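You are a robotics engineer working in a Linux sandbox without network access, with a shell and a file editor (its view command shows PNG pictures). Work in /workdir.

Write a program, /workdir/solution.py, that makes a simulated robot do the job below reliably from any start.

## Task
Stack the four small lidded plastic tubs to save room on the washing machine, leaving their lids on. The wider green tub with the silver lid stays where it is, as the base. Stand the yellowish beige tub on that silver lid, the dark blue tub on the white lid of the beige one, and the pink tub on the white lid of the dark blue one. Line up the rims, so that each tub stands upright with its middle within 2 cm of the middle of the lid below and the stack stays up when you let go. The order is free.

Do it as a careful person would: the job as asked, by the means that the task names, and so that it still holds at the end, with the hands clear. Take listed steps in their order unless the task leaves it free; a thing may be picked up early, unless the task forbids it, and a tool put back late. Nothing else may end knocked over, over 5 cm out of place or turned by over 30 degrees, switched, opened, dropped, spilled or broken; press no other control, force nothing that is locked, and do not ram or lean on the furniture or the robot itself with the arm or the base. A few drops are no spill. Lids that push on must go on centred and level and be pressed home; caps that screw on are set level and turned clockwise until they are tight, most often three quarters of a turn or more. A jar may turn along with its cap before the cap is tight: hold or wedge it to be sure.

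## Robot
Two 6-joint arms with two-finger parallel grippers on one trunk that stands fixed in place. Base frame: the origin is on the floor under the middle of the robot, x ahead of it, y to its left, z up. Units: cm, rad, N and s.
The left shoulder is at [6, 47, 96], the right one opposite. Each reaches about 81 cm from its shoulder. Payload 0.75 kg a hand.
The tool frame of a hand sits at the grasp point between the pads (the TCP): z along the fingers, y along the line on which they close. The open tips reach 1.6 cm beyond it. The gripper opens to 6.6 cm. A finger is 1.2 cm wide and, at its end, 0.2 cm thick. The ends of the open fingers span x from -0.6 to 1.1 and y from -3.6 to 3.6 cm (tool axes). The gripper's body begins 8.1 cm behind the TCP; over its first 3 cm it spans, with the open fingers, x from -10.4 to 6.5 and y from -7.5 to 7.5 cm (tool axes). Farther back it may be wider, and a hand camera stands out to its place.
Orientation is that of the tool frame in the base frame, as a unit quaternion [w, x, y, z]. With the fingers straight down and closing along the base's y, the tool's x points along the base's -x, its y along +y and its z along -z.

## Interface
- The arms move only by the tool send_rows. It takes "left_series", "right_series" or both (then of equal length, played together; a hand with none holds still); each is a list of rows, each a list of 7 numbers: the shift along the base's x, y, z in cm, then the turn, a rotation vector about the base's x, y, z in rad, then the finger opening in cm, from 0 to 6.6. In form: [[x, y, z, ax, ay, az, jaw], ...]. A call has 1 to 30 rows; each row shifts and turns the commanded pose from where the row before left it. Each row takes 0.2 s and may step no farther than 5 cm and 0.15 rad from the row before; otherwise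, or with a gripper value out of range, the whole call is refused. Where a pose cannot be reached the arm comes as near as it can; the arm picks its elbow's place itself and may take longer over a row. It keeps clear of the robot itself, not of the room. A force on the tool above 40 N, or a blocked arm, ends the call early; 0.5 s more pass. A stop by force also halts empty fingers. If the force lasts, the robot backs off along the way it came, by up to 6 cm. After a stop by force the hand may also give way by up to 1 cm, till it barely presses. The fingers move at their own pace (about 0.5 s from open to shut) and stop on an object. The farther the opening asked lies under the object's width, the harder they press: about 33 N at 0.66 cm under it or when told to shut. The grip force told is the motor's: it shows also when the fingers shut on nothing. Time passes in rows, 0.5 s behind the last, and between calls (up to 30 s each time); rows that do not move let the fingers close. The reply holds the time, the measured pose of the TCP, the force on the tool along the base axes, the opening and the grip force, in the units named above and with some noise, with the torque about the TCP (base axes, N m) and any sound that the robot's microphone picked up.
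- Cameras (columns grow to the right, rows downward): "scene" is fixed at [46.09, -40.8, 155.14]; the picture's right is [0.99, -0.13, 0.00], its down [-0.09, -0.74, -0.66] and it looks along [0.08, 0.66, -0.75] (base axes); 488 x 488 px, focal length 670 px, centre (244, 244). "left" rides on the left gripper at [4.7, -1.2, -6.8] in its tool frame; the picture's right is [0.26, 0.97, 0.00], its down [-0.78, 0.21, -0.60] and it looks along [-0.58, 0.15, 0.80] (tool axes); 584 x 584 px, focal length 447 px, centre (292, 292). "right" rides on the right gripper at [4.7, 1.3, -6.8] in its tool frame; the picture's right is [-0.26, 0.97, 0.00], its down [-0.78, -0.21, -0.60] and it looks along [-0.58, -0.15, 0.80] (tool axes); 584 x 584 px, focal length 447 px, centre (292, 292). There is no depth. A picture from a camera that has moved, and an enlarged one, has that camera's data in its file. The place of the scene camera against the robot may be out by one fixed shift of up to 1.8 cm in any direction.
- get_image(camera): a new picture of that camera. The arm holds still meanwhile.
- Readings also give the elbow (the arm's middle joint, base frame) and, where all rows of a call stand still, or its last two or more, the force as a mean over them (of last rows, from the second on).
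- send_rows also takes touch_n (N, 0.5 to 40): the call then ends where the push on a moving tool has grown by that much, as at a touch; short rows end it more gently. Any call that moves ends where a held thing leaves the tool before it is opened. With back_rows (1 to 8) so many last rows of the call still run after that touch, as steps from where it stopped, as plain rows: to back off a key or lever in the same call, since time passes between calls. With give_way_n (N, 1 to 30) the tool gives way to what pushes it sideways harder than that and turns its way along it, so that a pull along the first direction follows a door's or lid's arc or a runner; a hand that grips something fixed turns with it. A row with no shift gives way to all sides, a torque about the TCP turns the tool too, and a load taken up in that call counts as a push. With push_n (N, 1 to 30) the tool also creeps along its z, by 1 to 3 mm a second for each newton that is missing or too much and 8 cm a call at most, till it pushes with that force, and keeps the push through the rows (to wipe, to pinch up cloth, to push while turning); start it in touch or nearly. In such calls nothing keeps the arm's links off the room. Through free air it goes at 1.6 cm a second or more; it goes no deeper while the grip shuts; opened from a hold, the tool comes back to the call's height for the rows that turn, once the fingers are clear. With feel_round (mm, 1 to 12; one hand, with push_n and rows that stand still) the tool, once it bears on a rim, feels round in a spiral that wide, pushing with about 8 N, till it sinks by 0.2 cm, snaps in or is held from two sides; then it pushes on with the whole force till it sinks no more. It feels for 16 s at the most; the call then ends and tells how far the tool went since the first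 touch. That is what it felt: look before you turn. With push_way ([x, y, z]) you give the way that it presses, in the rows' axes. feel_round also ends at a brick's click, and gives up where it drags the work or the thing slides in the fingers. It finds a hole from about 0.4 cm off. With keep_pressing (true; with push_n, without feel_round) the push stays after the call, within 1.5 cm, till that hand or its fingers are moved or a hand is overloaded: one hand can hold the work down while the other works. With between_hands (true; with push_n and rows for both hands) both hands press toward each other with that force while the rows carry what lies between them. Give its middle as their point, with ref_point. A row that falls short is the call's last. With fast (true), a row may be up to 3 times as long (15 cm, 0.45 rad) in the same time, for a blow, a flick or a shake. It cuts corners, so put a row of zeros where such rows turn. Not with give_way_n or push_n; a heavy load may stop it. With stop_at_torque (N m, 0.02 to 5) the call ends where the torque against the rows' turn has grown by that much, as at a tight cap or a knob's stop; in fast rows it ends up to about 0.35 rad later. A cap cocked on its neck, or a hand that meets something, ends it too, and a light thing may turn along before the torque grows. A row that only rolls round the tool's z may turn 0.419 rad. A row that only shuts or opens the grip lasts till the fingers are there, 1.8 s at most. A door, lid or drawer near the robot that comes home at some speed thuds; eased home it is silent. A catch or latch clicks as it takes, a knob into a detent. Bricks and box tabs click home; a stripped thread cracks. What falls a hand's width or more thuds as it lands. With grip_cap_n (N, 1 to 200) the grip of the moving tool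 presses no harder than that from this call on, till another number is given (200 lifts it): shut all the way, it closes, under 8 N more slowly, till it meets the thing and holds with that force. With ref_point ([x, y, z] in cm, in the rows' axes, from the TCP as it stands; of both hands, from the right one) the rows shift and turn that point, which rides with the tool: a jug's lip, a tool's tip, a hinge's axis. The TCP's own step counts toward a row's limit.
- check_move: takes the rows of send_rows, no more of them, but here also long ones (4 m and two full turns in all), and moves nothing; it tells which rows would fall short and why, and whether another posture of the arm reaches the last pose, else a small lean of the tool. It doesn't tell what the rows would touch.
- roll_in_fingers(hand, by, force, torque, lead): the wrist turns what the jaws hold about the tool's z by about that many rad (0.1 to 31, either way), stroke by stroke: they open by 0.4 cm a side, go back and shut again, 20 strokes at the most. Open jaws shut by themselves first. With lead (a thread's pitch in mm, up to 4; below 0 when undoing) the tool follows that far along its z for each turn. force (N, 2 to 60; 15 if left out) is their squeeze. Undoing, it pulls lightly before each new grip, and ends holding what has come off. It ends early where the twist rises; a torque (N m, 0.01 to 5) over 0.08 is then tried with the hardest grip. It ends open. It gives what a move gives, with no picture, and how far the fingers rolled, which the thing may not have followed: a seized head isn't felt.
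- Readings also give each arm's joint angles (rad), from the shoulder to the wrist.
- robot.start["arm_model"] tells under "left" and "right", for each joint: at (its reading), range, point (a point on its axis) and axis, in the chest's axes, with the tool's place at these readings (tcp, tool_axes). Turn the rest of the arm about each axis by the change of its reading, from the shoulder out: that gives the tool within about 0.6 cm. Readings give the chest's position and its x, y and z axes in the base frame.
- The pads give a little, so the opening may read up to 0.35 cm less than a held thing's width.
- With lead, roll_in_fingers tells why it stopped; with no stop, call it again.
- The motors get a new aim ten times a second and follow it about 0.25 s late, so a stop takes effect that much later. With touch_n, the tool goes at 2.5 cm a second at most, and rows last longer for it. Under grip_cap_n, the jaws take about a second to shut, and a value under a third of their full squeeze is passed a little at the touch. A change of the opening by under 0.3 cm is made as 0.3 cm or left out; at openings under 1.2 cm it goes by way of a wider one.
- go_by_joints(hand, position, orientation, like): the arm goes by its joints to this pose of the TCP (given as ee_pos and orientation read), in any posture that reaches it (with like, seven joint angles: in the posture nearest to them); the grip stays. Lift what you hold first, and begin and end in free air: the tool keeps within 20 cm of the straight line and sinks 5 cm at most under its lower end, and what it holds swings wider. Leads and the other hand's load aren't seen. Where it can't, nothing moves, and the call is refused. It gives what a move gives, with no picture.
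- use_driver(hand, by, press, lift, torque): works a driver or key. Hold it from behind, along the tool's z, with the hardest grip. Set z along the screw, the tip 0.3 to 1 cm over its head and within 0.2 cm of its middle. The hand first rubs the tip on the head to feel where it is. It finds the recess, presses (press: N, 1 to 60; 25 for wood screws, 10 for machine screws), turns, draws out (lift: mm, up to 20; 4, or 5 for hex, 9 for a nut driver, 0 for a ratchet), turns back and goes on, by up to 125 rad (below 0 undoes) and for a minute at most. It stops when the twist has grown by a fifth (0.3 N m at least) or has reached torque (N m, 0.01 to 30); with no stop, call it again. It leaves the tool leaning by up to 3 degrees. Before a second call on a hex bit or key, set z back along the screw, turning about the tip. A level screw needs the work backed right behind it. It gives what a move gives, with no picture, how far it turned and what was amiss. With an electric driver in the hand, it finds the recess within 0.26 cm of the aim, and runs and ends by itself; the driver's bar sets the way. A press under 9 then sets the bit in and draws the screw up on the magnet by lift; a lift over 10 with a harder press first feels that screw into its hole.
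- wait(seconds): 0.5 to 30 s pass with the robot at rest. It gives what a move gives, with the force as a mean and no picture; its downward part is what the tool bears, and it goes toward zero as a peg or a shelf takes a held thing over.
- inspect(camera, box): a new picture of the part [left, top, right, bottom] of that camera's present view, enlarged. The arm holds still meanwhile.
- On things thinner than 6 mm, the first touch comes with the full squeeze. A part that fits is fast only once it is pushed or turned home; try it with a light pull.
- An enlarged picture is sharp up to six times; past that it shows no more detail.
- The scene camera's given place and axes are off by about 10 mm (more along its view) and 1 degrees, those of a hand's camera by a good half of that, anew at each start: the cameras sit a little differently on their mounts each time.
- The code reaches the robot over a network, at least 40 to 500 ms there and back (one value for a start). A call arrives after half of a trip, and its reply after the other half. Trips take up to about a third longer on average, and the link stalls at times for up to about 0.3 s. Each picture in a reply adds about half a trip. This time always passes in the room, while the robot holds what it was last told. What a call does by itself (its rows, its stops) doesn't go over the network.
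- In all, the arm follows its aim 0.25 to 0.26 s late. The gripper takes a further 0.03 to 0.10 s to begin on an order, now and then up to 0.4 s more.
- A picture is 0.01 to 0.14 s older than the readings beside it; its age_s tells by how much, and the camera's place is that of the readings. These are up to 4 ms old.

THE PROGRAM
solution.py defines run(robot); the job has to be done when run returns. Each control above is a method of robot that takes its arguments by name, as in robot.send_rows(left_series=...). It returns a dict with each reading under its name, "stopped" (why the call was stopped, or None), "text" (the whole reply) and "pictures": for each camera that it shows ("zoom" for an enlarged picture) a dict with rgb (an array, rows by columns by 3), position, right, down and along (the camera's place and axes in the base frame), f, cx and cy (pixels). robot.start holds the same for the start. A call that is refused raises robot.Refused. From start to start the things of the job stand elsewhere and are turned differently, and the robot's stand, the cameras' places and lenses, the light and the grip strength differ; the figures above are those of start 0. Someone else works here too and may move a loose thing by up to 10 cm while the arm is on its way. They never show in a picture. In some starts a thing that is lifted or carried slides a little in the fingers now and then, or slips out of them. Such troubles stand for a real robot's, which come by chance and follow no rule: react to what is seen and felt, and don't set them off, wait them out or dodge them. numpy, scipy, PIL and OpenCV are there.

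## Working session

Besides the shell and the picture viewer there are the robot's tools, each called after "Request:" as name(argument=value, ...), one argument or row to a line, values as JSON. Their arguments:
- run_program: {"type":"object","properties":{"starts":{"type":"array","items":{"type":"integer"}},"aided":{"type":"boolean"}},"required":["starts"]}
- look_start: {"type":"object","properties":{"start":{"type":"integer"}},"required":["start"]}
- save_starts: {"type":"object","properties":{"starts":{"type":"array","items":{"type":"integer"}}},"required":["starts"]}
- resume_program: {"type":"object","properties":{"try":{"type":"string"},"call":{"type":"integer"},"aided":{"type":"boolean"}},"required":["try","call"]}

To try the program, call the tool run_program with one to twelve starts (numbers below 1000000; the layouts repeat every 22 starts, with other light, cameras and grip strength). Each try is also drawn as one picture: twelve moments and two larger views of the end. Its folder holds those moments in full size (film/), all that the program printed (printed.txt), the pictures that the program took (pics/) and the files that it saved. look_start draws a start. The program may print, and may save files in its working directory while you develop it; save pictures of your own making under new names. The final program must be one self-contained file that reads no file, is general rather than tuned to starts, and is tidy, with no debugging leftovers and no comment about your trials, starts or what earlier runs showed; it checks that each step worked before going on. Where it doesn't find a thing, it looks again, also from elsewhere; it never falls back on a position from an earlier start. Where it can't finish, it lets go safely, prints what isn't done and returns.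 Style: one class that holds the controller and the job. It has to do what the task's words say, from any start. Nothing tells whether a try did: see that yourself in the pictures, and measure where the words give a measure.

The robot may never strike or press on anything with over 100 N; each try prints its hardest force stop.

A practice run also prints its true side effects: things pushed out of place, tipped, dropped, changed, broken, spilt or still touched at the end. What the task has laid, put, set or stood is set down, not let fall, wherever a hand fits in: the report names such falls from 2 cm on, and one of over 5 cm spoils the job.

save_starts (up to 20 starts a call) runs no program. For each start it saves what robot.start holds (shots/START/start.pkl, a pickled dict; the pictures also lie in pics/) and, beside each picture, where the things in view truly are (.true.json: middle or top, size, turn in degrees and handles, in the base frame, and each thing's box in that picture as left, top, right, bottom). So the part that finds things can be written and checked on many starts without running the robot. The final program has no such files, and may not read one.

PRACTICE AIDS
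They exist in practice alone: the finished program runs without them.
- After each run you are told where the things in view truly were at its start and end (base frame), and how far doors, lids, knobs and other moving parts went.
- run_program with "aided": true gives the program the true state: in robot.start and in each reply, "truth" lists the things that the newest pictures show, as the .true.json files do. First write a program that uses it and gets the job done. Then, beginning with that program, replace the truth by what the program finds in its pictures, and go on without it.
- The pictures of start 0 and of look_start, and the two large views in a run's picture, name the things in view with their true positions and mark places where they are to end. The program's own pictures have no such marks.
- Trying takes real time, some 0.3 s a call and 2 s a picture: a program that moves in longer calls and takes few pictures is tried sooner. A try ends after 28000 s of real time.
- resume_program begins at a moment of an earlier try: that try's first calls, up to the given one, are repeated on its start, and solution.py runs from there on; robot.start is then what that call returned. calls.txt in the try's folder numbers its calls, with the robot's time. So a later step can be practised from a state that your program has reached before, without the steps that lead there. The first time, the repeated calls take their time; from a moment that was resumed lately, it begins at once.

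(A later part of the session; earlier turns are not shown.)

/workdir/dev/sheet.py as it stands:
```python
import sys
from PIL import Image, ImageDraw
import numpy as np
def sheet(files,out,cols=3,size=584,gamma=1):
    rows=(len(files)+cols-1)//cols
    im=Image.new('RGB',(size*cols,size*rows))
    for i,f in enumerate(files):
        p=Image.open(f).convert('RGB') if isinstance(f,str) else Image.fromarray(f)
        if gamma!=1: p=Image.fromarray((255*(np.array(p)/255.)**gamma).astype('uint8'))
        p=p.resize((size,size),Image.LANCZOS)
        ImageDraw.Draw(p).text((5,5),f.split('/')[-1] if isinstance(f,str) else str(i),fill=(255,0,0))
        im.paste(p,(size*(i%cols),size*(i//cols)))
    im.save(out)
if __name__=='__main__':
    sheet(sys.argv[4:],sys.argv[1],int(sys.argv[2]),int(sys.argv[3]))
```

```bash
cd /workdir; cut -c1-330 runs/007_start10/trace.txt | head -120
```

```text
[2] move left t 3.7 [36.3, 20.9, 112.0] err(rad,lat,z) [0.16, -0.05, -0.09] lean [0.0, 0.7] q [0.71, 0.18, 1.15, 0.0, 1.82, 0.02] F [-14.8, 12.0, -13.0] w 6.6
[3] move left t 5.8 [37.9, 28.1, 114.0] err(rad,lat,z) [0.01, -0.0, -0.12] lean [0.2, -0.1] q [0.53, 0.01, 1.3, 0.0, 1.74, -0.02] F [11.5, -6.6, 6.9] w 6.6
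[4] mount left True [0.175, -0.125, 0.62, 0.002, 0.0, -0.003]
[4] look left blue[54.7, 15.5, 84.9] e[-0.6, -0.5, -0.1]; green[56.1, 2.4, 84.9] e[-1.2, -0.6, -0.1] | gr*(0.92 1.00 0.62 d0.38 a0.8) bl*(0.85 0.98 1.00 d0.15 a0.5)
[5] move left t 9.4 [27.0, 20.2, 113.9] err(rad,lat,z) [-0.03, 0.03, -0.1] lean [-0.2, -0.1] q [0.91, -0.1, 1.43, 0.0, 1.72, 0.04] F [9.5, -12.5, 10.2] w 6.6
[6] look left beige[55.3, -10.2, 85.0] e[-0.0, -0.2, 0.0]; blue[55.5, 15.8, 85.0] e[0.2, -0.2, 0.0]; green[57.4, 2.8, 85.0] e[0.1, -0.2, 0.0]; pink[45.4, -2.1, 85.0] e[0.1, -0.1, 0.0] | gr(0.91 0.88 1.00 d0.62 a0.9) be*(0.81 0.91 1.00 d0.04 a0.5) bl(0.93 0.98 0.64 d0.20 a0.7) pi*(0.90 0.92 1.00 d0.08 a0.3)
[7] move left t 12.3 [34.6, 22.3, 109.0] err(rad,lat,z) [0.19, -0.02, -0.03] lean [0.4, -0.2] q [0.71, -0.18, 1.73, 0.0, 1.22, -0.0] F [11.3, -10.4, 7.8] w 6.6
[8] look left beige[55.7, -9.9, 85.1] e[0.4, 0.1, 0.1]; blue[55.7, 16.2, 85.0] e[0.4, 0.2, 0.0]; green[57.7, 3.1, 85.1] e[0.4, 0.1, 0.1]; pink[45.7, -1.9, 85.1] e[0.4, 0.1, 0.1] | gr(0.91 0.97 1.00 d0.30 a0.6) be(0.94 0.96 0.72 d0.45 a1.0) bl(0.91 0.99 1.00 d0.10 a0.4) pi(0.96 0.91 0.76 d0.28 a0.7)
[10] move right t 17.3 [31.7, -15.8, 112.0] err(rad,lat,z) [0.2, 0.08, 0.21] lean [0.1, -0.9] q [0.88, 0.2, 1.11, -0.0, 1.83, 0.02] F [-13.0, -14.8, -14.0] w 6.6
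[11] move right t 19.9 [38.8, -25.9, 114.1] err(rad,lat,z) [-0.04, 0.14, -0.09] lean [0.2, 0.0] q [0.57, 0.08, 1.21, 0.0, 1.76, 0.01] F [15.6, 10.0, 10.7] w 6.6
[12] mount right True [0.219, -0.106, 0.689, 0.004, -0.003, -0.008]
[12] look right beige[55.2, -9.8, 85.1] e[-0.1, 0.2, 0.1]; green[57.3, 3.1, 85.1] e[0.0, 0.1, 0.1] | gr(0.86 0.80 1.00 d2.42 a1.8) be(0.85 0.95 1.00 d0.30 a1.4)
[13] move right t 23.9 [28.4, -15.4, 114.1] err(rad,lat,z) [0.02, -0.27, 0.09] lean [0.4, -0.3] q [0.94, 0.07, 1.21, -0.0, 1.76, -0.22] F [-10.7, -14.2, -13.6] w 6.6
[14] look right beige[55.4, -9.9, 85.0] e[0.1, 0.1, -0.0]; blue[55.5, 16.1, 85.0] e[0.1, 0.1, -0.0]; green[57.4, 3.1, 85.0] e[0.1, 0.1, -0.0]; pink[45.4, -1.9, 85.0] e[0.1, 0.1, -0.0] | gr(0.88 0.80 1.00 d0.43 a2.7) be(0.91 0.98 0.55 d1.02 a1.3) bl(0.90 0.98 1.00 d0.40 a1.6) pi(0.86 0.98 1.00 d0.05 a1.4)
[15] move right t 27.2 [35.9, -17.8, 109.0] err(rad,lat,z) [0.12, 0.02, -0.32] lean [0.3, 0.3] q [0.78, -0.06, 1.6, -0.0, 1.2, -0.06] F [12.0, 13.0, 7.7] w 6.6
[16] look right beige[55.4, -9.9, 84.9] e[0.1, 0.1, -0.1]; blue[55.4, 16.2, 84.9] e[0.1, 0.1, -0.1]; green[57.4, 3.1, 84.9] e[0.1, 0.1, -0.1]; pink[45.4, -1.8, 84.9] e[0.1, 0.2, -0.1] | gr(0.91 0.95 1.00 d0.47 a1.8) be(0.89 0.97 1.00 d0.17 a0.5) bl(0.91 0.98 1.00 d0.29 a1.0) pi(0.90 0.99 1.00 d0.09 a0.3)
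[17] look scene beige[55.5, -9.8, 84.8] e[0.2, 0.2, -0.2]; green[57.5, 3.1, 84.8] e[0.2, 0.1, -0.2]; pink[45.4, -1.7, 84.9] e[0.1, 0.3, -0.1] | gr(0.49 0.79 1.00 d9.90 a4.0) be(0.56 0.77 1.00 d4.45 a3.9) REJ:bl(0.55 0.83 1.00 d8.95 a3.6) pi(0.46 0.93 1.00 d2.08 a2.7)
[17] PLAN beige green -> None right tilt 23.0 risk 4.75 goal [55.0, -7.0, 84.9] h 87.1 cpu 1.9
[18] move right t 34.1 [51.9, -12.5, 94.6] err(rad,lat,z) [-0.21, 0.04, 0.02] lean [0.1, 0.0] q [0.65, 0.51, 1.27, -0.0, 0.95, -0.06] F [-16.4, -11.9, -0.9] w 6.6
[19] look left beige[55.5, -9.9, 84.8] e[0.2, 0.2, -0.2]; blue[55.5, 16.2, 84.8] e[0.2, 0.2, -0.2]; green[57.5, 3.2, 84.8] e[0.2, 0.1, -0.2]; pink[45.4, -1.8, 84.9] e[0.1, 0.2, -0.1] | gr(0.93 0.98 1.00 d0.16 a0.7) be(0.95 1.00 0.67 d0.23 a0.6) bl(0.90 0.98 1.00 d0.06 a0.6) pi(0.96 0.90 0.76 d0.05 a0.8)
[20] look right beige[55.4, -9.9, 85.0] e[0.1, 0.1, -0.0]; green[57.4, 3.1, 84.9] e[0.1, 0.1, -0.1] | gr(0.95 0.97 0.42 d0.07 a0.4) be(0.91 0.94 1.00 d0.23 a0.4)
[21] move right t 38.5 [52.0, -12.9, 88.8] err(rad,lat,z) [0.0, 0.02, 0.07] lean [0.1, -0.1] q [0.65, 0.57, 1.37, -0.0, 0.78, -0.05] F [3.1, 3.6, 6.0] w 6.6
[22] look right beige[55.4, -9.9, 84.9] e[0.0, 0.1, -0.1]; green[57.4, 3.1, 84.9] e[0.1, 0.1, -0.1] | gr(0.94 0.88 0.47 d0.16 a0.3) be(0.90 0.88 1.00 d0.08 a0.4)
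[23] move right t 41.0 [53.5, -11.6, 88.7] err(rad,lat,z) [-0.01, 0.03, -0.02] lean [-0.2, -0.3] q [0.65, 0.64, 1.26, 0.0, 0.82, -0.06] F [-17.4, -14.7, -1.4] w 6.6
[24] look right beige[55.3, -9.9, 84.9] e[0.0, 0.1, -0.1] | be(0.93 0.94 1.00 d0.03 a0.3)
[25] move right t 43.8 [55.3, -9.9, 88.7] err(rad,lat,z) [-0.02, -0.04, 0.01] lean [0.3, -0.1] q [0.65, 0.74, 1.07, 0.0, 0.92, -0.06] F [-20.3, -16.2, -0.9] w 6.6
[26] look right beige[55.3, -9.9, 84.9] e[-0.0, 0.1, -0.1] | be(0.97 0.79 0.88 d0.06 a0.3)
[27] jaw right 0.0 5.88 19.2 F [-20.3, -16.2, 0.3]
[28] look right beige[55.3, -9.9, 85.0] e[-0.0, 0.1, -0.0] | be(0.94 0.79 0.89 d0.04 a0.3)
[28]     hold [-0.07, 0.03, -0.11] tilt 22.9 side 0.1 lean [0.1, 0.3] w 5.88
[29] move right t 48.6 [55.3, -9.9, 87.0] err(rad,lat,z) [0.02, 0.19, -0.01] lean [0.3, 0.2] q [0.65, 0.72, 1.03, 0.0, 0.98, -0.06] F [-0.8, -0.2, -11.7] w 5.88
[30] look right beige[55.2, -9.8, 86.9] e[-0.0, 0.1, 0.0] | be(0.97 0.82 0.86 d0.09 a0.2)
[30]     hold [-0.02, 0.03, -0.07] tilt 23.0 side 0.0 lean [0.4, 0.2] w 5.88
[31] move right t 55.4 [55.0, -7.0, 87.1] err(rad,lat,z) [-0.14, 0.01, -0.8] lean [0.4, 0.1] q [0.69, 0.8, 0.92, 0.0, 1.02, -0.06] F [-12.7, -11.3, -0.5] w 5.88
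[32] look right beige[54.9, -7.1, 86.2] e[0.0, 0.1, -0.1] | be(0.97 0.85 0.87 d0.04 a0.1)
[32]     hold [-0.01, 0.06, -0.06] tilt 23.0 side 0.1 lean [0.4, 0.2] w 5.88
[33] look left beige[54.9, -7.0, 86.3] e[0.0, 0.1, -0.0]; blue[55.4, 16.1, 85.0] e[0.1, 0.1, -0.0]; green[57.4, 3.0, 84.9] e[0.1, 0.0, -0.1]; pink[45.3, -1.9, 85.0] e[0.0, 0.1, 0.0] | gr(0.92 0.93 1.00 d0.08 a0.6) be(0.92 0.77 0.69 d0.31 a2.0) bl(0.90 0.98 1.00 d0.05 a0.4) pi(0.96 0.96 0.78 d0.04 a0.5)
[33]     hold [-0.02, 0.05, -0.05] tilt 22.8 side 0.1 lean [0.2, -0.0] w 5.88
[34] move right t 59.4 [55.0, -7.0, 86.3] err(rad,lat,z) [0.14, 0.16, 0.19] lean [-0.1, -0.2] q [0.69, 0.8, 0.91, 0.0, 1.02, -0.06] F [3.4, 1.9, 4.3] w 5.88
[35] look left beige[55.0, -6.8, 86.5] e[-0.1, 0.2, 0.1]; blue[55.4, 16.0, 85.0] e[0.1, 0.0, -0.0]; green[57.4, 3.0, 84.9] e[0.0, 0.0, -0.1]; pink[45.3, -1.9, 85.0] e[0.0, 0.1, 0.0] | gr(0.92 0.95 1.00 d0.11 a0.7) be(0.93 0.87 0.72 d0.05 a0.9) bl(0.90 0.98 1.00 d0.06 a0.4) pi(0.96 0.94 0.78 d0.02 a0.5)
[35]     hold [-0.02, 0.05, -0.05] tilt 22.7 side 0.0 lean [-0.1, -0.3] w 5.88
[36] look right beige[55.0, -6.8, 86.4] e[0.0, 0.1, 0.0] | be(0.97 0.82 0.87 d0.09 a0.4)
[36]     hold [0.0, 0.01, -0.02] tilt 22.9 side -0.0 lean [0.0, -0.2] w 5.88
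[37] move right t 63.7 [55.0, -7.0, 84.7] err(rad,lat,z) [-0.04, -0.04, 0.28] lean [-0.2, -0.2] q [0.69, 0.8, 0.96, 0.0, 0.97, -0.07] F [0.7, 0.9, 6.7] w 5.88
[38] look left beige[55.0, -7.1, 84.9] e[-0.0, -0.0, -0.1]; blue[55.4, 16.0, 84.9] e[0.1, 0.0, -0.1]; green[57.3, 3.0, 84.9] e[0.0, 0.0, -0.1]; pink[45.3, -1.9, 85.0] e[-0.0, 0.1, 0.0] | gr(0.92 0.95 1.00 d0.10 a0.5) be(0.90 0.88 0.58 d0.36 a0.7) bl(0.90 0.98 1.00 d0.11 a0.4) pi(0.96 0.93 0.77 d0.06 a0.4)
[38]     hold [0.03, 0.0, -0.03] tilt 22.6 side -0.2 lean [-0.2, -0.5] w 5.88
[39] jaw right 6.6 6.6 0.1 F [8.5, 6.8, 2.3]
[40] move right t 73.5 [51.8, -10.2, 89.2] err(rad,lat,z) [-0.11, -0.02, 0.53] lean [-0.4, -0.4] q [0.68, 0.6, 1.28, 0.0, 0.83, -0.07] F [20.2, 16.3, -2.3] w 6.6
[41] move right t 75.3 [51.8, -10.2, 94.7] err(rad,lat,z) [0.31, -0.12, 0.3] lean [-0.8, -0.2] q [0.68, 0.57, 1.17, -0.0, 0.98, -0.08] F [-1.3, -1.7, -9.3] w 6.6
[42] move right t 79.0 [35.9, -17.9, 109.0] err(rad,lat,z) [-0.01, 0.02, -0.07] lean [0.6, 0.1] q [0.77, -0.07, 1.61, 0.0, 1.2, -0.06] F [12.9, 11.2, 4.5] w 6.6
[43] look left beige[55.0, -7.1, 85.0] e[0.1, 0.0, -0.0]; blue[55.4, 16.1, 84.9] e[0.1, 0.1, -0.1]; green[57.3, 3.1, 84.9] e[0.0, 0.1, -0.1]; pink[45.3, -1.9, 85.0] e[-0.0, 0.1, 0.0] | gr(0.91 0.96 1.00 d0.04 a0.8) be(0.87 0.95 0.86 d0.06 a0.6) bl(0.90 0.99 1.00 d0.10 a0.4) pi(0.96 0.94 0.77 d0.10 a0.2)
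[44] look right beige[54.9, -7.1, 85.0] e[0.0, 0.0, -0.0]; blue[55.4, 16.1, 85.0] e[0.1, 0.1, -0.0]; green[57.3, 3.0, 84.9] e[0.0, 0.0, -0.1]; pink[45.3, -1.9, 85.0] e[-0.0, 0.1, 0.0] | gr(0.90 0.92 0.96 d0.40 a1.6) be(0.80 0.96 1.00 d0.17 a0.8) bl(0.92 0.98 1.00 d0.29 a0.9) pi(0.90 0.99 1.00 d0.06 a0.5)
[44] PLAN beige green -> green right tilt 44.0 risk 4.96 goal [57.3, 3.0, 90.4] h 92.6 cpu 1.6
[45] move right t 85.9 [51.4, -9.9, 94.8] err(rad,lat,z) [-0.15, 0.01, 0.36] lean [-0.2, -0.4] q [0.7, 0.39, 1.6, 0.02, 0.36, -0.03] F [-14.1, -9.6, 0.1] w 6.6
[46] look left beige[54.9, -7.1, 85.0] e[-0.0, 0.0, -0.0]; blue[55.4, 16.1, 85.0] e[0.1, 0.1, -0.0]; green[57.3, 3.0, 84.9] e[0.0, 0.0, -0.1]; pink[45.3, -1.9, 85.0] e[-0.0, 0.1, 0.0] | gr(0.92 0.97 1.00 d0.09 a0.6) be(0.90 0.93 0.86 d0.14 a0.6) bl(0.90 0.99 1.00 d0.13 a0.3) pi(0.96 0.94 0.78 d0.13 a0.2)
[47] look right beige[54.9, -7.1, 85.0] e[-0.0, 0.0, -0.0]; green[57.3, 3.0, 84.9] e[0.0, 0.0, -0.1] | gr(0.98 1.00 0.62 d0.07 a0.2) be(0.88 0.90 0.58 d0.14 a0.4)
[48] move right t 90.6 [51.5, -10.0, 88.8] err(rad,lat,z) [-0.1, 0.1, -0.01] lean [-0.5, 0.3] q [0.7, 0.49, 1.66, -0.02, 0.2, -0.0] F [3.7, 2.6, 5.8] w 6.6
[49] look right beige[54.9, -7.1, 84.9] e[0.0, -0.0, -0.1] | be(0.87 0.83 1.00 d0.06 a2.6)
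[50] move right t 93.2 [53.0, -8.7, 88.7] err(rad,lat,z) [0.06, 0.12, -0.04] lean [0.5, -0.3] q [0.7, 0.56, 1.55, -0.01, 0.25, 0.02] F [-14.5, -12.3, 1.7] w 6.6
[51] look right beige[54.9, -7.1, 84.9] e[-0.0, -0.0, -0.1] | be(0.91 0.86 1.00 d0.06 a1.6)
[52] move right t 95.9 [54.9, -7.1, 88.7] err(rad,lat,z) [0.08, 0.02, -0.07] lean [0.0, -0.2] q [0.7, 0.63, 1.42, -0.0, 0.3, -0.0] F [-16.1, -12.7, 0.1] w 6.6
[53] look right beige[54.9, -7.2, 84.9] e[-0.0, -0.1, -0.1] | be(0.95 0.92 0.67 d0.03 a1.4)
[54] jaw right 0.0 5.89 18.9 F [-14.6, -11.1, 1.2]
[55] look right beige[54.9, -7.1, 84.9] e[-0.1, -0.1, -0.2] | be(0.95 0.98 0.69 d0.09 a0.9)
[55]     hold [0.15, 0.01, -0.1] tilt 42.9 side 0.1 lean [-0.9, -0.7] w 5.89
[56] move right t 100.7 [54.9, -7.1, 86.9] err(rad,lat,z) [-0.11, -0.05, -0.25] lean [-0.0, 0.5] q [0.7, 0.61, 1.38, -0.01, 0.39, -0.01] F [-1.0, -0.4, -12.5] w 5.89
[57] look right beige[54.8, -7.2, 86.6] e[-0.1, -0.0, -0.2] tilt1 | be(0.95 0.81 0.68 d0.06 a0.6)
[57]     hold [0.13, 0.03, -0.13] tilt 43.2 side -0.1 lean [0.3, 0.6] w 5.89
[60] move right t 120.2 [57.3, 3.0, 92.6] err(rad,lat,z) [0.17, 0.05, -0.2] lean [0.3, -0.0] q [0.78, 0.99, 0.47, 0.0, 0.91, -0.02] F [4.9, 4.7, 6.4] w 5.89
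[61] look right beige[57.4, 3.2, 92.4] e[-0.1, -0.0, -0.2] tilt1 | be(0.92 0.92 0.68 d0.05 a0.3)
[61]     hold [0.12, 0.05, -0.15] tilt 43.0 side -0.0 lean [0.2, -0.2] w 5.89
[62] look left beige[57.5, 3.2, 92.4] e[0.0, 0.0, -0.2] tilt1; blue[55.4, 16.0, 84.8] e[0.1, -0.0, -0.2]; green[57.3, 3.0, 84.8] e[0.0, -0.0, -0.2]; pink[45.3, -1.9, 84.9] e[0.0, 0.1, -0.1] | gr(0.91 0.97 1.00 d0.20 a0.9) be(0.91 0.94 0.68 d0.12 a1.7) bl(0.90 0.99 1.00 d0.12 a0.3) pi(0.96 0.93 0.78 d0.02 a0.3)
[62]     hold [0.11, 0.05, -0.13] tilt 43.3 side -0.0 lean [0.5, 0.1] w 5.89
[63] STOP stopped in row 12 (right hand): the force on the tool passed its limit at 40 N (the readings are from after the stop); the commanded pose is now the measured one | ['t: 124.6', 'stops so far: 1, the hardest at 40 N']
[63] move right t 124.6 [57.3, 3.0, 91.7] err(rad,lat,z) [0.15, 0.08, 0.09] lean [0.5, 0.5] q [0.78, 0.99, 0.5, -0.0, 0.89, -0.02] F [13.0, 12.8, 4.2] w 5.89
[64] STOP stopped in row 4 (right hand): the force on the tool passed its limit at 40 N (the readings are from after the stop); the commanded pose is now the measured one | ['t: 126.2', 'stops so far: 2, the hardest at 40 N']
[64] move right t 126.2 [57.4, 3.2, 92.6] err(rad,lat,z) [-0.04, 0.22, -0.54] lean [0.3, 0.2] q [0.78, 0.97, 0.52, -0.0, 0.88, -0.01] F [7.6, 7.7, 4.0] w 5.89
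[65] move right t 129.1 [57.2, 3.3, 92.6] err(rad,lat,z) [0.28, -0.05, 1.11] lean [-1.0, -0.9] q [0.78, 0.96, 0.51, -0.0, 0.87, -0.01] F [21.5, 21.8, 3.1] w 5.89
[66] look right beige[57.4, 3.5, 93.7] e[0.0, 0.0, -0.3] tilt1 | be(0.93 0.94 0.68 d0.06 a0.5)
[66]     hold [0.11, 0.05, -0.17] tilt 43.0 side -0.1 lean [-1.2, -1.2] w 5.89
[67] move right t 134.0 [57.3, 3.0, 92.6] err(rad,lat,z) [0.13, -0.04, 0.6] lean [-0.3, -0.3] q [0.78, 0.97, 0.49, -0.0, 0.9, -0.02] F [19.3, 21.2, 3.6] w 5.89
[68] look right beige[57.5, 3.0, 93.2] e[-0.0, 0.0, -0.3] | be(0.94 0.93 0.69 d0.08 a0.2)
[68]     hold [0.09, 0.0, -0.17] tilt 43.1 side -0.2 lean [-0.2, -0.3] w 5.89
[69] look left beige[57.5, 3.0, 93.3] e[0.0, -0.0, -0.2]; blue[55.4, 16.0, 84.8] e[0.1, -0.0, -0.2]; green[57.3, 3.0, 84.7] e[0.0, -0.0, -0.3]; pink[45.3, -1.9, 84.8] e[0.0, 0.1, -0.2] | gr(0.91 0.96 1.00 d0.13 a0.6) be(0.91 0.92 0.83 d0.09 a1.4) bl(0.91 0.99 1.00 d0.11 a0.3) pi(0.95 0.90 0.78 d0.03 a0.3)
[69]     hold [0.08, -0.0, -0.17] tilt 43.4 side -0.1 lean [-0.0, -0.0] w 5.89
[70] STOP stopped in row 9 (right hand): the force on the tool passed its limit at 40 N (the readings are from after the stop); the commanded pose is now the measured one | ['t: 137.8', 'stops so far: 3, the hardest at 40 N']
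[70] move right t 137.8 [57.3, 3.0, 91.6] err(rad,lat,z) [0.01, -0.19, 0.88] lean [0.5, 0.2] q [0.78, 0.97, 0.52, 0.0, 0.89, -0.02] F [-13.0, -12.8, -5.1] w 5.89
[71] STOP stopped in row 11 (right hand): the force on the tool passed its limit at 40 N (the readings are from after the stop); the commanded pose is now the measured one | ['t: 140.7', 'stops so far: 4, the hardest at 40 N']
[71] move right t 140.7 [57.5, 2.9, 92.6] err(rad,lat,z) [0.14, -0.09, 1.09] lean [-0.5, -0.5] q [0.78, 0.95, 0.52, -0.0, 0.88, -0.02] F [-12.6, -13.9, -2.6] w 5.89
[72] move right t 144.3 [57.6, 2.9, 92.6] err(rad,lat,z) [0.05, 0.08, 0.01] lean [-0.2, -0.6] q [0.78, 0.95, 0.55, 0.0, 0.85, -0.02] F [9.8, 9.8, 3.1] w 5.89
[73] look right beige[57.6, 3.0, 92.6] e[0.1, -0.1, -0.3] | be(0.95 0.94 0.69 d0.06 a0.7)
[73]     hold [0.1, 0.04, -0.17] tilt 43.0 side -0.1 lean [-0.6, -0.9] w 5.89
[74] STOP stopped in row 23 (right hand): the force on the tool passed its limit at 40 N (the readings are from after the stop); the commanded pose is now the measured one | ['t: 150.3', 'stops so far: 5, the hardest at 40 N']
[74] move right t 150.3 [54.9, -7.1, 92.6] err(rad,lat,z) [8.29, 5.37, 1.84] lean [0.1, -0.1] q [0.78, 0.93, 0.52, 0.0, 0.92, -0.02] F [-6.3, -6.0, -2.3] w 5.89
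[75] STOP stopped in row 11 (right hand): the force on the tool passed its limit at 40 N (the readings are from after the stop); the commanded pose is now the measured one | ['t: 153.2', 'stops so far: 6, the hardest at 40 N']
[75] move right t 153.2 [35.9, -17.9, 108.8] err(rad,lat,z) [28.91, -0.11, -10.44] lean [-13.0, -14.0] q [0.78, 0.88, 0.61, 0.0, 0.89, -0.02] F [0.7, 1.1, 1.8] w 5.89
[75] Traceback (most recent call last):
  File "solution.py", line 1096, in run
    try: job.run()
         ~~~~~~~^^
  File "solution.py", line 1032, in run
    self.inspect()
    ~~~~~~~~~~~~^^
  File "solution.py", line 991, in inspect
    self.park(arm)
    ~~~~~~~~~^^^^^
  File "solution.py", line 789, in park
    self.move(arm, [spot], upward(0.4))
    ~~~~~~~~~^^^^^^^^^^^^^^^^^^^^^^^^^^
  File "solution.py", line 1083, in move
    try: super().move(arm,waypoints,up,point,*a,**k)
         ~~~~~~~~~~~~^^^^^^^^^^^^^^^^^^^^^^^^^^^^^^^
  File "solution.py", line 739, in move
    self.follow(arm, in_turns(path, pace / 30), free)
    ~~~~~~~~~~~^^^^^^^^^^^^^^^^^^^^^^^^^^^^^^^^^^^^^^
  File "solution.py", line 762, in follow
    self.send(arm, rows)
    ~~~~~~~~~^^^^^^^^^^^
  File "solution.py", line 774, in send
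    raise Setback(f"the {arm.side} arm was {reply['stopped']}")
```

```bash
cd /workdir; cat dev/t12.py; cat dev/replay.py; cat dev/exp1.py; cat dev/t13.py
```

```text
import sys,pickle; sys.path.insert(0,'/workdir/dev')
from main import *
np.set_printoptions(precision=2,suppress=True,linewidth=200)
def qR(q): return Rotation.from_quat([q[1],q[2],q[3],q[0]]).as_matrix()
def ik(arm,q,p,R):
    q=q.copy()
    for _ in range(20):
        f=arm_pose(arm,q); e=np.r_[p-f.position,30*turn_vector(R@f.axes.T)]; J=f.gain*np.array([1,1,1,30,30,30])[:,None]
        q+=np.linalg.solve(J.T@J+0.01*np.eye(6),J.T@e)
    return q
def data(path):
    L=pickle.load(open(path,'rb')); j=TubStacker(Record(start=L[0][2])); cmd={}; out=[]; prev={}
    for s in SIDES: cmd[s]=[np.array(L[0][2][s+'_ee_pos']),qR([0,0,1,0])]; prev[s]=j.angles(j.arms[s])
    for i,(n,k,r) in enumerate(L[1:],1):
        j.readings.update(r)
        if n=='go_by_joints': cmd[k['hand']]=[np.array(k['position']),qR(k['orientation'])]
        if not n.startswith('send_rows'): continue
        for s in SIDES:
            if s+'_series' not in k: continue
            for row in k[s+'_series']: cmd[s]=[cmd[s][0]+row[:3],turn(row[3:6])@cmd[s][1]]
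            if r['stopped']: cmd[s]=[np.array(r[s+'_ee_pos']),qR(r[s+'_orientation'])]
            a=j.arms[s]; q=j.angles(a); qc=ik(a,q,*cmd[s]); J=arm_pose(a,q).gain.copy(); J[:3]/=100
            W=np.r_[r[s+'_force'],r[s+'_ft_torque']]
            f=arm_pose(a,q); o=outward(a,f.position); B=np.array([o,np.cross(UP,o),UP])
            out.append(Record(fk=B@(f.position-r[s+'_ee_pos']),fr=np.degrees(B@turn_vector(f.axes@qR(r[s+'_orientation']).T)),ce=B@(r[s+'_ee_pos']-cmd[s][0]),cr=np.degrees(B@turn_vector(qR(r[s+'_orientation'])@cmd[s][1].T)),rows=len(k[s+'_series']),t=r['t'],i=i,s=s,q=q,e=q-qc,tau=J.T@W,W=W,J=J,dq=q-prev[s],w=r[s+'_width'],stop=r['stopped'])); prev[s]=q
    return out
if __name__=='__main__':
    D=data(sys.argv[1])
    for d in D: print(d.i,d.s[0],'q',d.q[[1,2,4]],'dq',np.degrees(d.dq[[1,2,4]]),'e',np.degrees(d.e),'tau',d.tau,'|F| %.0f'%np.linalg.norm(d.W[:3]),d.w)
    for j in range(6):
        A=np.array([[d.e[j],1] for d in D if d.s=='right']); b=np.array([d.tau[j] for d in D if d.s=='right']); x=np.linalg.lstsq(A,b)[0]; print(j,x,np.std(A@x-b))
import sys,pickle,os,importlib.util
sys.path.insert(0,'/workdir/dev')
import numpy as np
class End(Exception): pass
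class Stub:
    class Refused(Exception): pass
    def __init__(s,L,upto=None): s.L=L; s.i=0; s.start=L[0][2]; s.upto=upto or len(L)
    def __getattr__(s,name):
        def g(**k):
            s.i+=1
            if s.i>=s.upto: raise End()
            n,kk,r=s.L[s.i]
            if n!=name or kk.get('camera')!=k.get('camera'): raise End(f'diverged at {s.i}: {n} vs {name}')
            return r
        return g
def module():
    src=open('/workdir/dev/main.py').read()+open('/workdir/dev/tail.py').read()
    import types; m=types.ModuleType('sol'); exec(compile(src,'sol','exec'),m.__dict__); return m
def survey_only(M,path,upto=None):
    """feed the pictures of the survey to the filter, whatever the moves were"""
    L=pickle.load(open(path,'rb')); r=M._Rec(Stub(L)); j=M._Dbg(r); views=[]
    for i,(n,k,rep) in enumerate(L[1:],1):
        r.note(rep); r.log.append(None)
        if n in('get_image','inspect'):
            views.append(j.study(k['camera'],list(rep['pictures'].values())[0]))
            if n=='inspect' and upto is None or i==upto: break
        else:
            old={s:j.angles(a) for s,a in j.arms.items()}; j.readings.update(rep)
            for s,a in j.arms.items():
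                if s+'_series' in k: j.loosen(s+' joints',0.0005+0.004*np.minimum(np.abs(j.angles(a)-old[s]),0.5))
    return j,views,r

def _exp(s):
    for arm in s.arms.values():
        s.move(arm,[s.tool(arm).position*(1,1,0)+112*UP],UP@s.tool(arm).axes)
        s.park(arm)
    for arm in s.arms.values():
        o=outward(arm,s.middle()); base=arm.shoulder*(1,1,0)+105*UP; tilt=np.radians(55)
        def at(bend):
            d=60.58*np.cos(bend/2); h=9+19.97*np.cos(tilt)
            return base+o*(np.sqrt(d*d-h*h)+19.97*np.sin(tilt))
        s.move(arm,[at(1.3)],upward(tilt))
        for b in (1.1,0.9,0.7,0.55,0.45,0.35,0.25,0.35,0.45,0.55,0.7,0.9,1.1):
            try:
                s.move(arm,[at(b)],upward(tilt),pace=0.5,free=False)
                if b in (0.9,0.55,0.35):
                    s.call('wait',seconds=1.5); s.robot.say('  wait',_r(s.angles(arm),3),s.readings[arm.side+'_force'])
                    s.send(arm,[[0,0,0,0,0,0,6.6]]*3); s.robot.say('  zero',_r(s.angles(arm),3),s.readings[arm.side+'_force'])
                    s.send(arm,[[0,0,0,0,0,0,6.6]]*3); s.robot.say('  zero',_r(s.angles(arm),3),s.readings[arm.side+'_force'])
            except Setback as e: pass
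        s.park(arm)
_Dbg.run=_exp
from replay import *
from sheet import sheet
import cv2
M=module()
j,views,r=survey_only(M,sys.argv[1]); j.map_room(views)
ims=[]
for v in views:
    b=M.bare_map(v); im=v.rgb.copy(); im[b<0.5]=im[b<0.5]*0.5+(100,0,0); im[v.free<0.5]=(0,0,90); ims.append(im.astype(np.uint8))
h=j.room.solid.sum(axis=2); im=cv2.applyColorMap((h*10).clip(0,255).astype(np.uint8),cv2.COLORMAP_JET)[...,::-1].copy(); im[h==0]=255
im=cv2.resize(im,None,fx=6,fy=6,interpolation=cv2.INTER_NEAREST)
T={}
for n,k,rep in r._r.L:
    for t in rep.get('truth',[]) or []: T.setdefault(t['name'],t)
for n,t in T.items():
    p=(np.array(t['centre'][:2])-j.room.corner[:2]+.5)*6; cv2.circle(im,(int(p[1]),int(p[0])),int(t.get('size',[1])[0]*3),(0,0,0),1)
im=np.pad(im[::-1,::-1],((0,180),(0,0),(0,0))); ims.append(im)
sheet(ims,'/workdir/dev/a.png',4,400)
```

```bash
cd /workdir; grep -v "look \|hold " runs/007_start0/trace.txt | cut -c1-260 | head -70
```

```text
[2] move left t 3.4 [30.8, 17.5, 112.0] err(rad,lat,z) [0.07, 0.03, 0.36] lean [-0.1, 0.7] q [0.87, 0.12, 1.21, -0.0, 1.81, 0.01] F [-10.9, 11.8, -10.8] w 6.61
[3] move left t 6.0 [37.9, 28.1, 114.0] err(rad,lat,z) [0.13, 0.11, -0.17] lean [-0.1, 0.1] q [0.53, 0.01, 1.3, 0.0, 1.73, 0.01] F [11.9, -7.5, 6.5] w 6.61
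[4] mount left True [-0.769, -0.544, -0.061, -0.003, -0.005, 0.001]
[5] move left t 8.5 [29.4, 27.6, 113.6] err(rad,lat,z) [0.12, 0.12, -0.24] lean [-0.1, -0.9] q [0.72, -0.22, 1.55, 0.0, 1.68, 0.33] F [10.9, -7.6, 10.4] w 6.61
[7] move left t 11.4 [40.0, 21.8, 108.5] err(rad,lat,z) [-0.25, -0.19, 0.2] lean [-0.2, -0.2] q [0.67, -0.06, 1.59, -0.0, 1.16, 0.12] F [-1.7, 2.2, 3.4] w 6.61
[10] move right t 15.7 [31.7, -15.9, 112.0] err(rad,lat,z) [0.12, 0.0, 0.17] lean [-0.1, -1.0] q [0.88, 0.18, 1.13, 0.0, 1.83, 0.02] F [-11.2, -14.1, -12.8] w 6.61
[11] move right t 21.1 [44.7, -24.8, 113.6] err(rad,lat,z) [-0.2, 0.3, 0.07] lean [0.2, 0.1] q [0.53, 0.3, 0.92, 0.0, 1.84, -0.0] F [-10.9, -4.8, -4.9] w 6.61
[12] mount right True [0.187, -0.143, 0.582, 0.001, -0.006, 0.012]
[15] move right t 36.2 [33.3, -12.4, 113.7] err(rad,lat,z) [0.07, -0.2, 0.15] lean [0.7, -1.4] q [0.87, 0.29, 0.93, 0.0, 1.85, -0.49] F [-3.2, -4.8, -1.1] w 6.61
[17] move right t 41.3 [41.7, -15.6, 108.8] err(rad,lat,z) [0.06, 0.15, -0.21] lean [0.6, 0.5] q [0.7, 0.14, 1.35, -0.0, 1.3, -0.18] F [15.2, 13.4, 7.5] w 6.61
[19] PLAN beige green -> green right tilt 65.0 risk 3.75 goal [64.2, 4.2, 90.2] h 92.4 cpu 0.4
[20] move right t 46.4 [58.7, -11.4, 94.5] err(rad,lat,z) [0.14, -0.17, -0.21] lean [0.3, -0.1] q [0.61, 0.53, 1.6, -0.02, -0.09, -0.02] F [-13.7, -9.6, 2.7] w 6.61
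[23] move right t 49.7 [58.6, -11.4, 88.6] err(rad,lat,z) [0.41, 0.47, 1.86] lean [-2.3, -0.6] q [0.62, 0.61, 1.64, 0.0, -0.25, -0.05] F [4.5, 4.3, 16.6] w 6.61
[25] move right t 51.5 [58.6, -11.4, 88.5] err(rad,lat,z) [0.38, 0.63, 1.8] lean [-2.6, 0.2] q [0.62, 0.61, 1.64, -0.02, -0.25, -0.05] F [2.3, 6.2, 20.0] w 6.61
[27] move right t 53.4 [58.6, -11.5, 88.5] err(rad,lat,z) [0.33, 0.4, 1.82] lean [-1.8, -0.4] q [0.62, 0.61, 1.64, 0.0, -0.25, -0.05] F [4.8, 7.5, 26.6] w 6.61
[29] move right t 55.2 [58.6, -11.5, 88.5] err(rad,lat,z) [0.34, 0.35, 1.86] lean [-2.1, -0.4] q [0.62, 0.61, 1.64, -0.0, -0.26, -0.05] F [7.3, 12.7, 30.1] w 6.61
[31] move right t 57.3 [60.2, -10.4, 88.5] err(rad,lat,z) [-0.53, -1.23, -1.95] lean [3.4, -0.9] q [0.59, 0.71, 1.56, -0.03, -0.19, 0.04] F [-22.6, -12.8, 17.8] w 6.61
[33] move right t 59.4 [60.7, -10.4, 88.4] err(rad,lat,z) [-0.36, -0.54, -1.33] lean [2.7, -1.0] q [0.6, 0.71, 1.53, -0.03, -0.18, 0.03] F [-5.6, -2.3, -3.2] w 6.61
[35] move right t 61.2 [61.0, -10.5, 88.4] err(rad,lat,z) [-0.17, -0.09, -0.72] lean [1.7, -0.8] q [0.6, 0.71, 1.52, -0.01, -0.18, 0.0] F [-5.8, -3.3, -5.6] w 6.61
[37] move right t 62.9 [61.1, -10.5, 88.4] err(rad,lat,z) [-0.08, 0.07, -0.36] lean [0.3, 0.2] q [0.6, 0.71, 1.51, -0.04, -0.18, -0.01] F [5.0, 2.5, -6.2] w 6.61
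[39] move right t 64.9 [63.2, -9.1, 88.4] err(rad,lat,z) [-0.24, -0.18, -1.72] lean [1.6, 0.0] q [0.6, 0.8, 1.37, 0.01, -0.12, -0.03] F [-17.3, -13.0, 5.4] w 6.61
[41] move right t 66.9 [63.2, -9.2, 88.4] err(rad,lat,z) [-0.15, -0.02, -0.55] lean [0.4, 1.1] q [0.6, 0.78, 1.37, -0.0, -0.1, -0.05] F [-1.2, -1.8, -8.5] w 6.61
[43] move right t 68.2 [63.2, -9.1, 88.4] err(rad,lat,z) [0.03, -0.07, 0.09] lean [-0.0, -0.2] q [0.6, 0.77, 1.37, 0.01, -0.11, -0.05] F [1.9, 1.0, -8.0] w 6.61
[45] jaw right 0.0 5.81 19.3 F [3.8, 1.2, -2.4]
[47] move right t 71.8 [63.3, -9.2, 86.7] err(rad,lat,z) [-0.04, -0.21, -0.71] lean [-0.4, 1.3] q [0.6, 0.75, 1.35, 0.02, -0.04, -0.07] F [-1.8, -0.9, -11.2] w 5.81
[52] move right t 93.9 [64.2, 4.2, 92.4] err(rad,lat,z) [-0.4, -0.17, -1.5] lean [0.8, 1.4] q [0.72, 1.14, 0.38, 0.01, 0.57, -0.04] F [-21.2, -18.2, -0.6] w 5.81
[55] move right t 97.6 [64.2, 4.2, 91.5] err(rad,lat,z) [-0.88, -0.1, -0.75] lean [-0.3, -0.3] q [0.72, 1.13, 0.37, 0.0, 0.63, -0.06] F [-0.9, -1.2, -9.4] w 5.81
[57] move right t 100.3 [64.2, 4.1, 91.6] err(rad,lat,z) [-0.83, -0.04, 0.5] lean [-0.8, -1.0] q [0.72, 1.1, 0.4, 0.01, 0.61, -0.06] F [0.4, -0.1, 1.4] w 5.81
[59] move right t 103.2 [64.2, 4.1, 91.6] err(rad,lat,z) [-0.47, -0.13, -0.24] lean [-0.8, -0.4] q [0.72, 1.14, 0.35, -0.0, 0.6, -0.06] F [3.3, 3.2, 4.4] w 5.81
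[61] move right t 106.0 [64.2, 4.1, 91.6] err(rad,lat,z) [-0.65, 0.1, 0.42] lean [-0.6, -1.3] q [0.72, 1.11, 0.41, 0.0, 0.56, -0.05] F [-3.2, -2.8, -0.1] w 5.81
[63] move right t 108.7 [64.2, 4.1, 91.6] err(rad,lat,z) [-0.53, 0.01, 0.04] lean [-0.8, -0.8] q [0.72, 1.14, 0.35, 0.0, 0.6, -0.06] F [-7.6, -5.2, 1.7] w 5.81
[65] move right t 111.5 [64.2, 4.1, 91.6] err(rad,lat,z) [-0.57, -0.04, 0.8] lean [-1.3, -0.7] q [0.72, 1.14, 0.31, -0.0, 0.63, -0.07] F [9.1, 6.6, 2.4] w 5.81
[69] move right t 127.4 [64.2, 4.1, 90.0] err(rad,lat,z) [-0.09, 0.14, 0.85] lean [-1.2, -1.2] q [0.73, 1.16, 0.36, 0.0, 0.57, -0.06] F [-5.1, -6.9, 3.1] w 5.81
[72] move right t 135.3 [64.2, 4.1, 89.7] err(rad,lat,z) [-0.32, -0.12, 0.67] lean [-1.7, -0.8] q [0.72, 1.16, 0.34, 0.0, 0.58, -0.07] F [-4.5, -3.7, 1.8] w 5.81
[75] move right t 144.8 [64.2, 4.1, 89.4] err(rad,lat,z) [-0.51, 0.06, 0.76] lean [-2.2, -1.7] q [0.72, 1.14, 0.4, 0.0, 0.55, -0.07] F [10.5, 9.8, 4.6] w 5.81
[77] jaw right 6.6 6.61 0.1 F [-1.8, -0.3, 2.0]
[79] STOP stopped in row 30 (right hand): the force on the tool passed its limit at 40 N (the readings are from after the stop); the commanded pose is now the measured one | ['t: 160.0', 'stops so far: 1, the hardest at 40 N']
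[79] move right t 160.0 [60.9, 0.9, 95.5] err(rad,lat,z) [3.93, 0.49, 1.8] lean [-1.5, -1.4] q [0.72, 1.04, 0.54, -0.01, 0.48, -0.05] F [13.4, 11.0, 2.2] w 6.61
[79] RECOVER <run_path>.Setback: the right arm was stopped in row 30 (right hand): the force on the tool passed its limit at 40 N (the readings are from after the stop); the commanded pose is now the measured one
[81] STOP stopped in row 23 (right hand): the force on the tool passed its limit at 40 N (the readings are from after the stop); the commanded pose is now the measured one | ['t: 171.8', 'stops so far: 2, the hardest at 40 N']
[81] move right t 171.8 [60.2, 0.8, 97.8] err(rad,lat,z) [3.73, 0.24, 3.01] lean [-2.1, -2.5] q [0.73, 0.93, 0.67, -0.01, 0.4, -0.04] F [2.4, 0.8, 1.6] w 6.61
[81] Traceback (most recent call last):
  File "solution.py", line 1028, in run
    self.transfer(*transfer)
    ~~~~~~~~~~~~~^^^^^^^^^^^
  File "solution.py", line 1003, in transfer
    return self.set_down(leg.arm, way)
           ~~~~~~~~~~~~~^^^^^^^^^^^^^^
  File "solution.py", line 972, in set_down
    self.let_go(arm)
    ~~~~~~~~~~~^^^^^
  File "solution.py", line 979, in let_go
    self.back_out(arm)
    ~~~~~~~~~~~~~^^^^^
  File "solution.py", line 985, in back_out
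    self.move(arm, [behind + 0.5 * UP], UP @ tool.axes, pace=0.7)
    ~~~~~~~~~^^^^^^^^^^^^^^^^^^^^^^^^^^^^^^^^^^^^^^^^^^^^^^^^^^^^
  File "solution.py", line 1083, in move
    try: super().move(arm,waypoints,up,point,*a,**k)
         ~~~~~~~~~~~~^^^^^^^^^^^^^^^^^^^^^^^^^^^^^^^
  File "solution.py", line 739, in move
    self.follow(arm, in_turns(path, pace / 30), free)
    ~~~~~~~~~~~^^^^^^^^^^^^^^^^^^^^^^^^^^^^^^^^^^^^^^
  File "solution.py", line 762, in follow
    self.send(arm, rows)
    ~~~~~~~~~^^^^^^^^^^^
  File "solution.py", line 774, in send
    raise Setback(f"the {arm.side} arm was {reply['stopped']}")
<run_path>.Setback: the right arm was stopped in row 30 (right hand): the force on the tool passed its limit at 40 N (the readings are from after the stop); the commanded pose is now the measured one
```

```bash
cd /workdir; python dev/t12.py runs/007_start10/log.pkl | cut -c1-220
```

```text
2 l q [0.17 1.15 1.82] dq [  1.72 -15.41  13.06] e [-0.    0.3   1.09  0.11 -0.46  0.01] tau [ 0.21  1.74  5.73 -0.01  3.34  0.03] |F| 23 6.6
3 l q [0.01 1.3  1.74] dq [-9.51  8.65 -4.7 ] e [ 0.08  1.89  0.03  0.11  0.07 -0.02] tau [-0.07 -0.25 -3.79 -0.12 -2.83 -0.01] |F| 15 6.6
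5 l q [-0.1   1.43  1.72] dq [-6.13  7.56 -1.2 ] e [-0.06  1.49  0.38  0.   -0.25 -0.03] tau [ 0.14 -0.66 -5.14  0.15 -3.27 -0.08] |F| 19 6.6
7 l q [-0.18  1.73  1.22] dq [ -4.98  17.13 -28.36] e [ 0.03  1.93 -0.4   0.17  0.34 -0.03] tau [ 0.11 -0.54 -5.21  0.   -2.99  0.02] |F| 17 6.6
10 r q [0.2  1.11 1.83] dq [  1.89 -16.21  13.46] e [ 0.24  0.42  0.34 -0.11 -0.    0.03] tau [0.27 2.12 6.06 0.24 3.55 0.  ] |F| 24 6.6
11 r q [0.08 1.21 1.76] dq [-6.76  5.79 -4.35] e [ 0.36  1.99 -0.16  0.    0.38 -0.07] tau [ 0.   -0.43 -5.01  0.05 -3.48 -0.03] |F| 21 6.6
13 r q [0.07 1.21 1.76] dq [-0.29 -0.17 -0.11] e [-0.25  0.52  0.17 -0.11  0.27  0.02] tau [0.04 1.64 5.79 0.03 3.4  0.03] |F| 22 6.6
15 r q [-0.06  1.6   1.2 ] dq [ -7.51  22.57 -32.03] e [ 0.16  2.18 -0.31 -0.11  0.41 -0.26] tau [ 0.41 -0.52 -5.55  0.15 -3.39 -0.03] |F| 19 6.6
18 r q [0.51 1.27 0.95] dq [ 32.6  -18.91 -14.38] e [ 0.2   0.25  0.82 -0.11  0.32 -0.01] tau [ 0.28  1.13  5.67 -0.02  4.13 -0.06] |F| 20 6.6
21 r q [0.57 1.37 0.79] dq [ 3.67  5.44 -9.22] e [ 0.19  0.27 -0.16 -0.17  0.4   0.16] tau [ 0.55 -3.34 -3.08  0.23 -0.9   0.06] |F| 8 6.6
23 r q [0.64 1.26 0.82] dq [ 3.72 -6.3   2.23] e [-0.1   0.08  1.19 -0.   -0.45  0.04] tau [-0.7   2.11  6.46 -0.22  3.88 -0.03] |F| 23 6.6
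25 r q [0.74 1.07 0.92] dq [  5.67 -10.54   5.39] e [-0.19  0.17  0.92  0.17 -0.04  0.17] tau [-0.34  2.03  6.53 -0.18  4.41 -0.06] |F| 26 6.6
27 r q [0.74 1.07 0.92] dq [ 0.11 -0.06  0.11] e [-0.08  0.29  0.87 -0.11  0.07  0.17] tau [-0.33  1.31  6.1  -0.11  4.32 -0.04] |F| 26 5.88
29 r q [0.72 1.03 0.98] dq [-0.92 -2.23  3.27] e [-0.06  3.62  0.21 -0.    0.65 -0.34] tau [ 0.24  6.89  4.19 -0.11  0.7  -0.1 ] |F| 12 5.88
31 r q [0.8  0.92 1.02] dq [ 4.13 -6.36  2.23] e [-0.2   0.62  0.6   0.11  0.18 -0.  ] tau [-0.38  1.51  4.22 -0.1   3.33 -0.02] |F| 17 5.88
34 r q [0.8  0.91 1.02] dq [ 0.29 -0.74  0.11] e [-0.08  0.64 -0.03  0.11  0.47  0.23] tau [-0.42 -2.48 -2.01 -0.13 -0.57 -0.03] |F| 6 5.88
37 r q [0.8  0.96 0.97] dq [ 0.11  2.69 -2.92] e [ 0.04  0.12 -0.01  0.11  0.23  0.15] tau [ 0.09 -4.03 -2.49 -0.13 -0.46 -0.01] |F| 7 5.88
39 r q [0.8  0.95 0.97] dq [ 0.   -0.06  0.11] e [ 0.04  0.12 -0.07  0.17  0.34  0.03] tau [-0.13 -1.79 -3.   -0.09 -1.71 -0.  ] |F| 11 6.6
40 r q [0.6  1.28 0.83] dq [-11.4   18.91  -8.02] e [ 0.07  2.73  0.12  0.29  0.21 -0.29] tau [-0.02  0.16 -5.88 -0.02 -4.1  -0.04] |F| 26 6.6
41 r q [0.57 1.17 0.98] dq [-2.01 -6.82  8.59] e [ 0.06  2.9   0.56 -0.11 -0.13  0.13] tau [-0.3   5.13  3.62  0.04  0.76  0.05] |F| 10 6.6
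42 r q [-0.07  1.61  1.2 ] dq [-36.5   25.5   12.43] e [-0.31  1.91 -0.45  0.11  0.44  0.05] tau [-0.43 -0.1  -5.1  -0.13 -3.89  0.03] |F| 18 6.6
45 r q [0.39 1.6  0.36] dq [ 26.41  -0.8  -47.73] e [-0.06  0.01  1.06  0.92  0.34 -0.87] tau [ 1.05  0.5   4.83  0.02  2.79 -0.09] |F| 17 6.6
48 r q [0.49 1.67 0.2 ] dq [ 5.79  3.9  -9.51] e [-0.08 -0.03  0.18 -0.97 -0.08  0.88] tau [-0.27 -3.28 -3.21  0.04 -1.01  0.06] |F| 7 6.6
50 r q [0.56 1.55 0.25] dq [ 3.61 -6.47  3.09] e [ 0.12  0.18  0.74 -0.69  0.27  0.35] tau [-0.08 -0.04  4.56  0.08  2.07  0.07] |F| 19 6.6
52 r q [0.63 1.42 0.3 ] dq [ 4.18 -7.33  2.69] e [ 0.02  0.32  0.71 -0.17 -0.01  0.12] tau [ 0.41  1.04  5.31 -0.04  2.48 -0.07] |F| 21 6.6
54 r q [0.63 1.42 0.3 ] dq [ 0.   -0.17  0.23] e [ 0.02  0.32  0.54  0.11  0.22 -0.4 ] tau [ 0.62  0.15  4.22 -0.06  1.99 -0.11] |F| 18 5.89
56 r q [0.61 1.38 0.39] dq [-1.2  -2.23  4.87] e [ 0.1   3.25  0.87 -0.52  0.07  0.44] tau [ 0.23  7.55  5.01 -0.04  1.46 -0.06] |F| 13 5.89
58 r q [0.77 0.83 0.76] dq [  9.28 -31.4   21.54] e [-0.09  1.98  0.67 -0.11  0.21 -0.08] tau [-0.24  5.23  6.52  0.04  3.7   0.06] |F| 22 5.89
59 r q [0.89 0.69 0.81] dq [ 6.53 -8.37  2.58] e [-0.11  2.2   1.33 -0.17  0.13  0.19] tau [ 0.01  5.06  4.15 -0.1   1.95 -0.06] |F| 10 5.89
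60 r q [0.99 0.47 0.91] dq [  6.19 -12.55   5.79] e [-0.25  1.79 -2.13  0.17  1.47 -0.21] tau [-0.04 -4.16 -3.11  0.07 -1.42  0.03] |F| 9 5.89
63 r q [0.99 0.5  0.89] dq [-0.29  1.6  -0.97] e [-0.01  0.18 -0.34 -0.04  0.17  0.16] tau [-0.08 -2.62 -3.54  0.07 -2.75  0.08] |F| 19 5.89
64 r q [0.97 0.52 0.88] dq [-0.92  1.32 -0.8 ] e [ 0.03  0.21 -0.57  0.09  0.37 -0.08] tau [ 0.07 -2.46 -2.63  0.14 -1.69  0.08] |F| 12 5.89
65 r q [0.96 0.51 0.87] dq [-0.92 -0.57 -0.23] e [-0.19  2.22 -1.43 -0.19  0.88 -0.03] tau [ 0.19 -1.27 -4.21  0.15 -4.24  0.08] |F| 31 5.89
67 r q [0.97 0.49 0.9 ] dq [ 0.74 -1.03  1.55] e [ 0.    2.68 -2.69 -0.02  1.7  -0.29] tau [ 1.05 -1.81 -4.25  0.14 -4.12 -0.04] |F| 29 5.89
70 r q [0.97 0.52 0.89] dq [-0.11  1.43 -0.8 ] e [-0.02  0.14 -0.2   0.06  0.05 -0.03] tau [0.03 3.21 3.99 0.1  2.94 0.06] |F| 19 5.89
71 r q [0.95 0.52 0.88] dq [-1.03  0.29 -0.52] e [-0.03  0.09 -0.37 -0.07  0.28  0.01] tau [-0.76  1.15  2.79 -0.09  2.57  0.05] |F| 19 5.89
72 r q [0.95 0.55 0.85] dq [ 0.11  1.78 -1.72] e [-0.04  0.35  0.76  0.1  -0.16 -0.15] tau [ 0.06 -1.88 -2.76  0.15 -2.11  0.1 ] |F| 14 5.89
74 r q [0.93 0.52 0.92] dq [-1.2  -1.66  3.9 ] e [ 0.05  0.08 -0.08 -0.12 -0.05 -0.01] tau [0.11 1.43 1.94 0.09 1.56 0.04] |F| 9 5.89
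75 r q [0.88 0.61 0.89] dq [-2.98  5.16 -1.6 ] e [ 0.02  0.07 -0.25  0.02  0.09  0.04] tau [ 0.25 -1.1  -0.81  0.17 -0.3   0.05] |F| 2 5.89
0 [55.05  0.05] 0.3756901315207125
1 [67.79 -0.66] 2.6066384887364924
2 [192.88   0.68] 3.3072291542106926
3 [-3.9   0.01] 0.1163829166001329
4 [-193.02    1.39] 2.431709338077219
5 [4.03 0.  ] 0.05525798968557632
```

```bash
cd /workdir/dev; python t13.py ../runs/007_start0/log.pkl && cp a.png a0.png; python t13.py ../runs/007_start6/log.pkl && cp a.png a6.png; ls -la a0.png a6.png
```

```text
-rw-r--r-- 1 agent agent 1151606 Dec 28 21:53 a0.png
-rw-r--r-- 1 agent agent 1122250 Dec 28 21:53 a6.png
```

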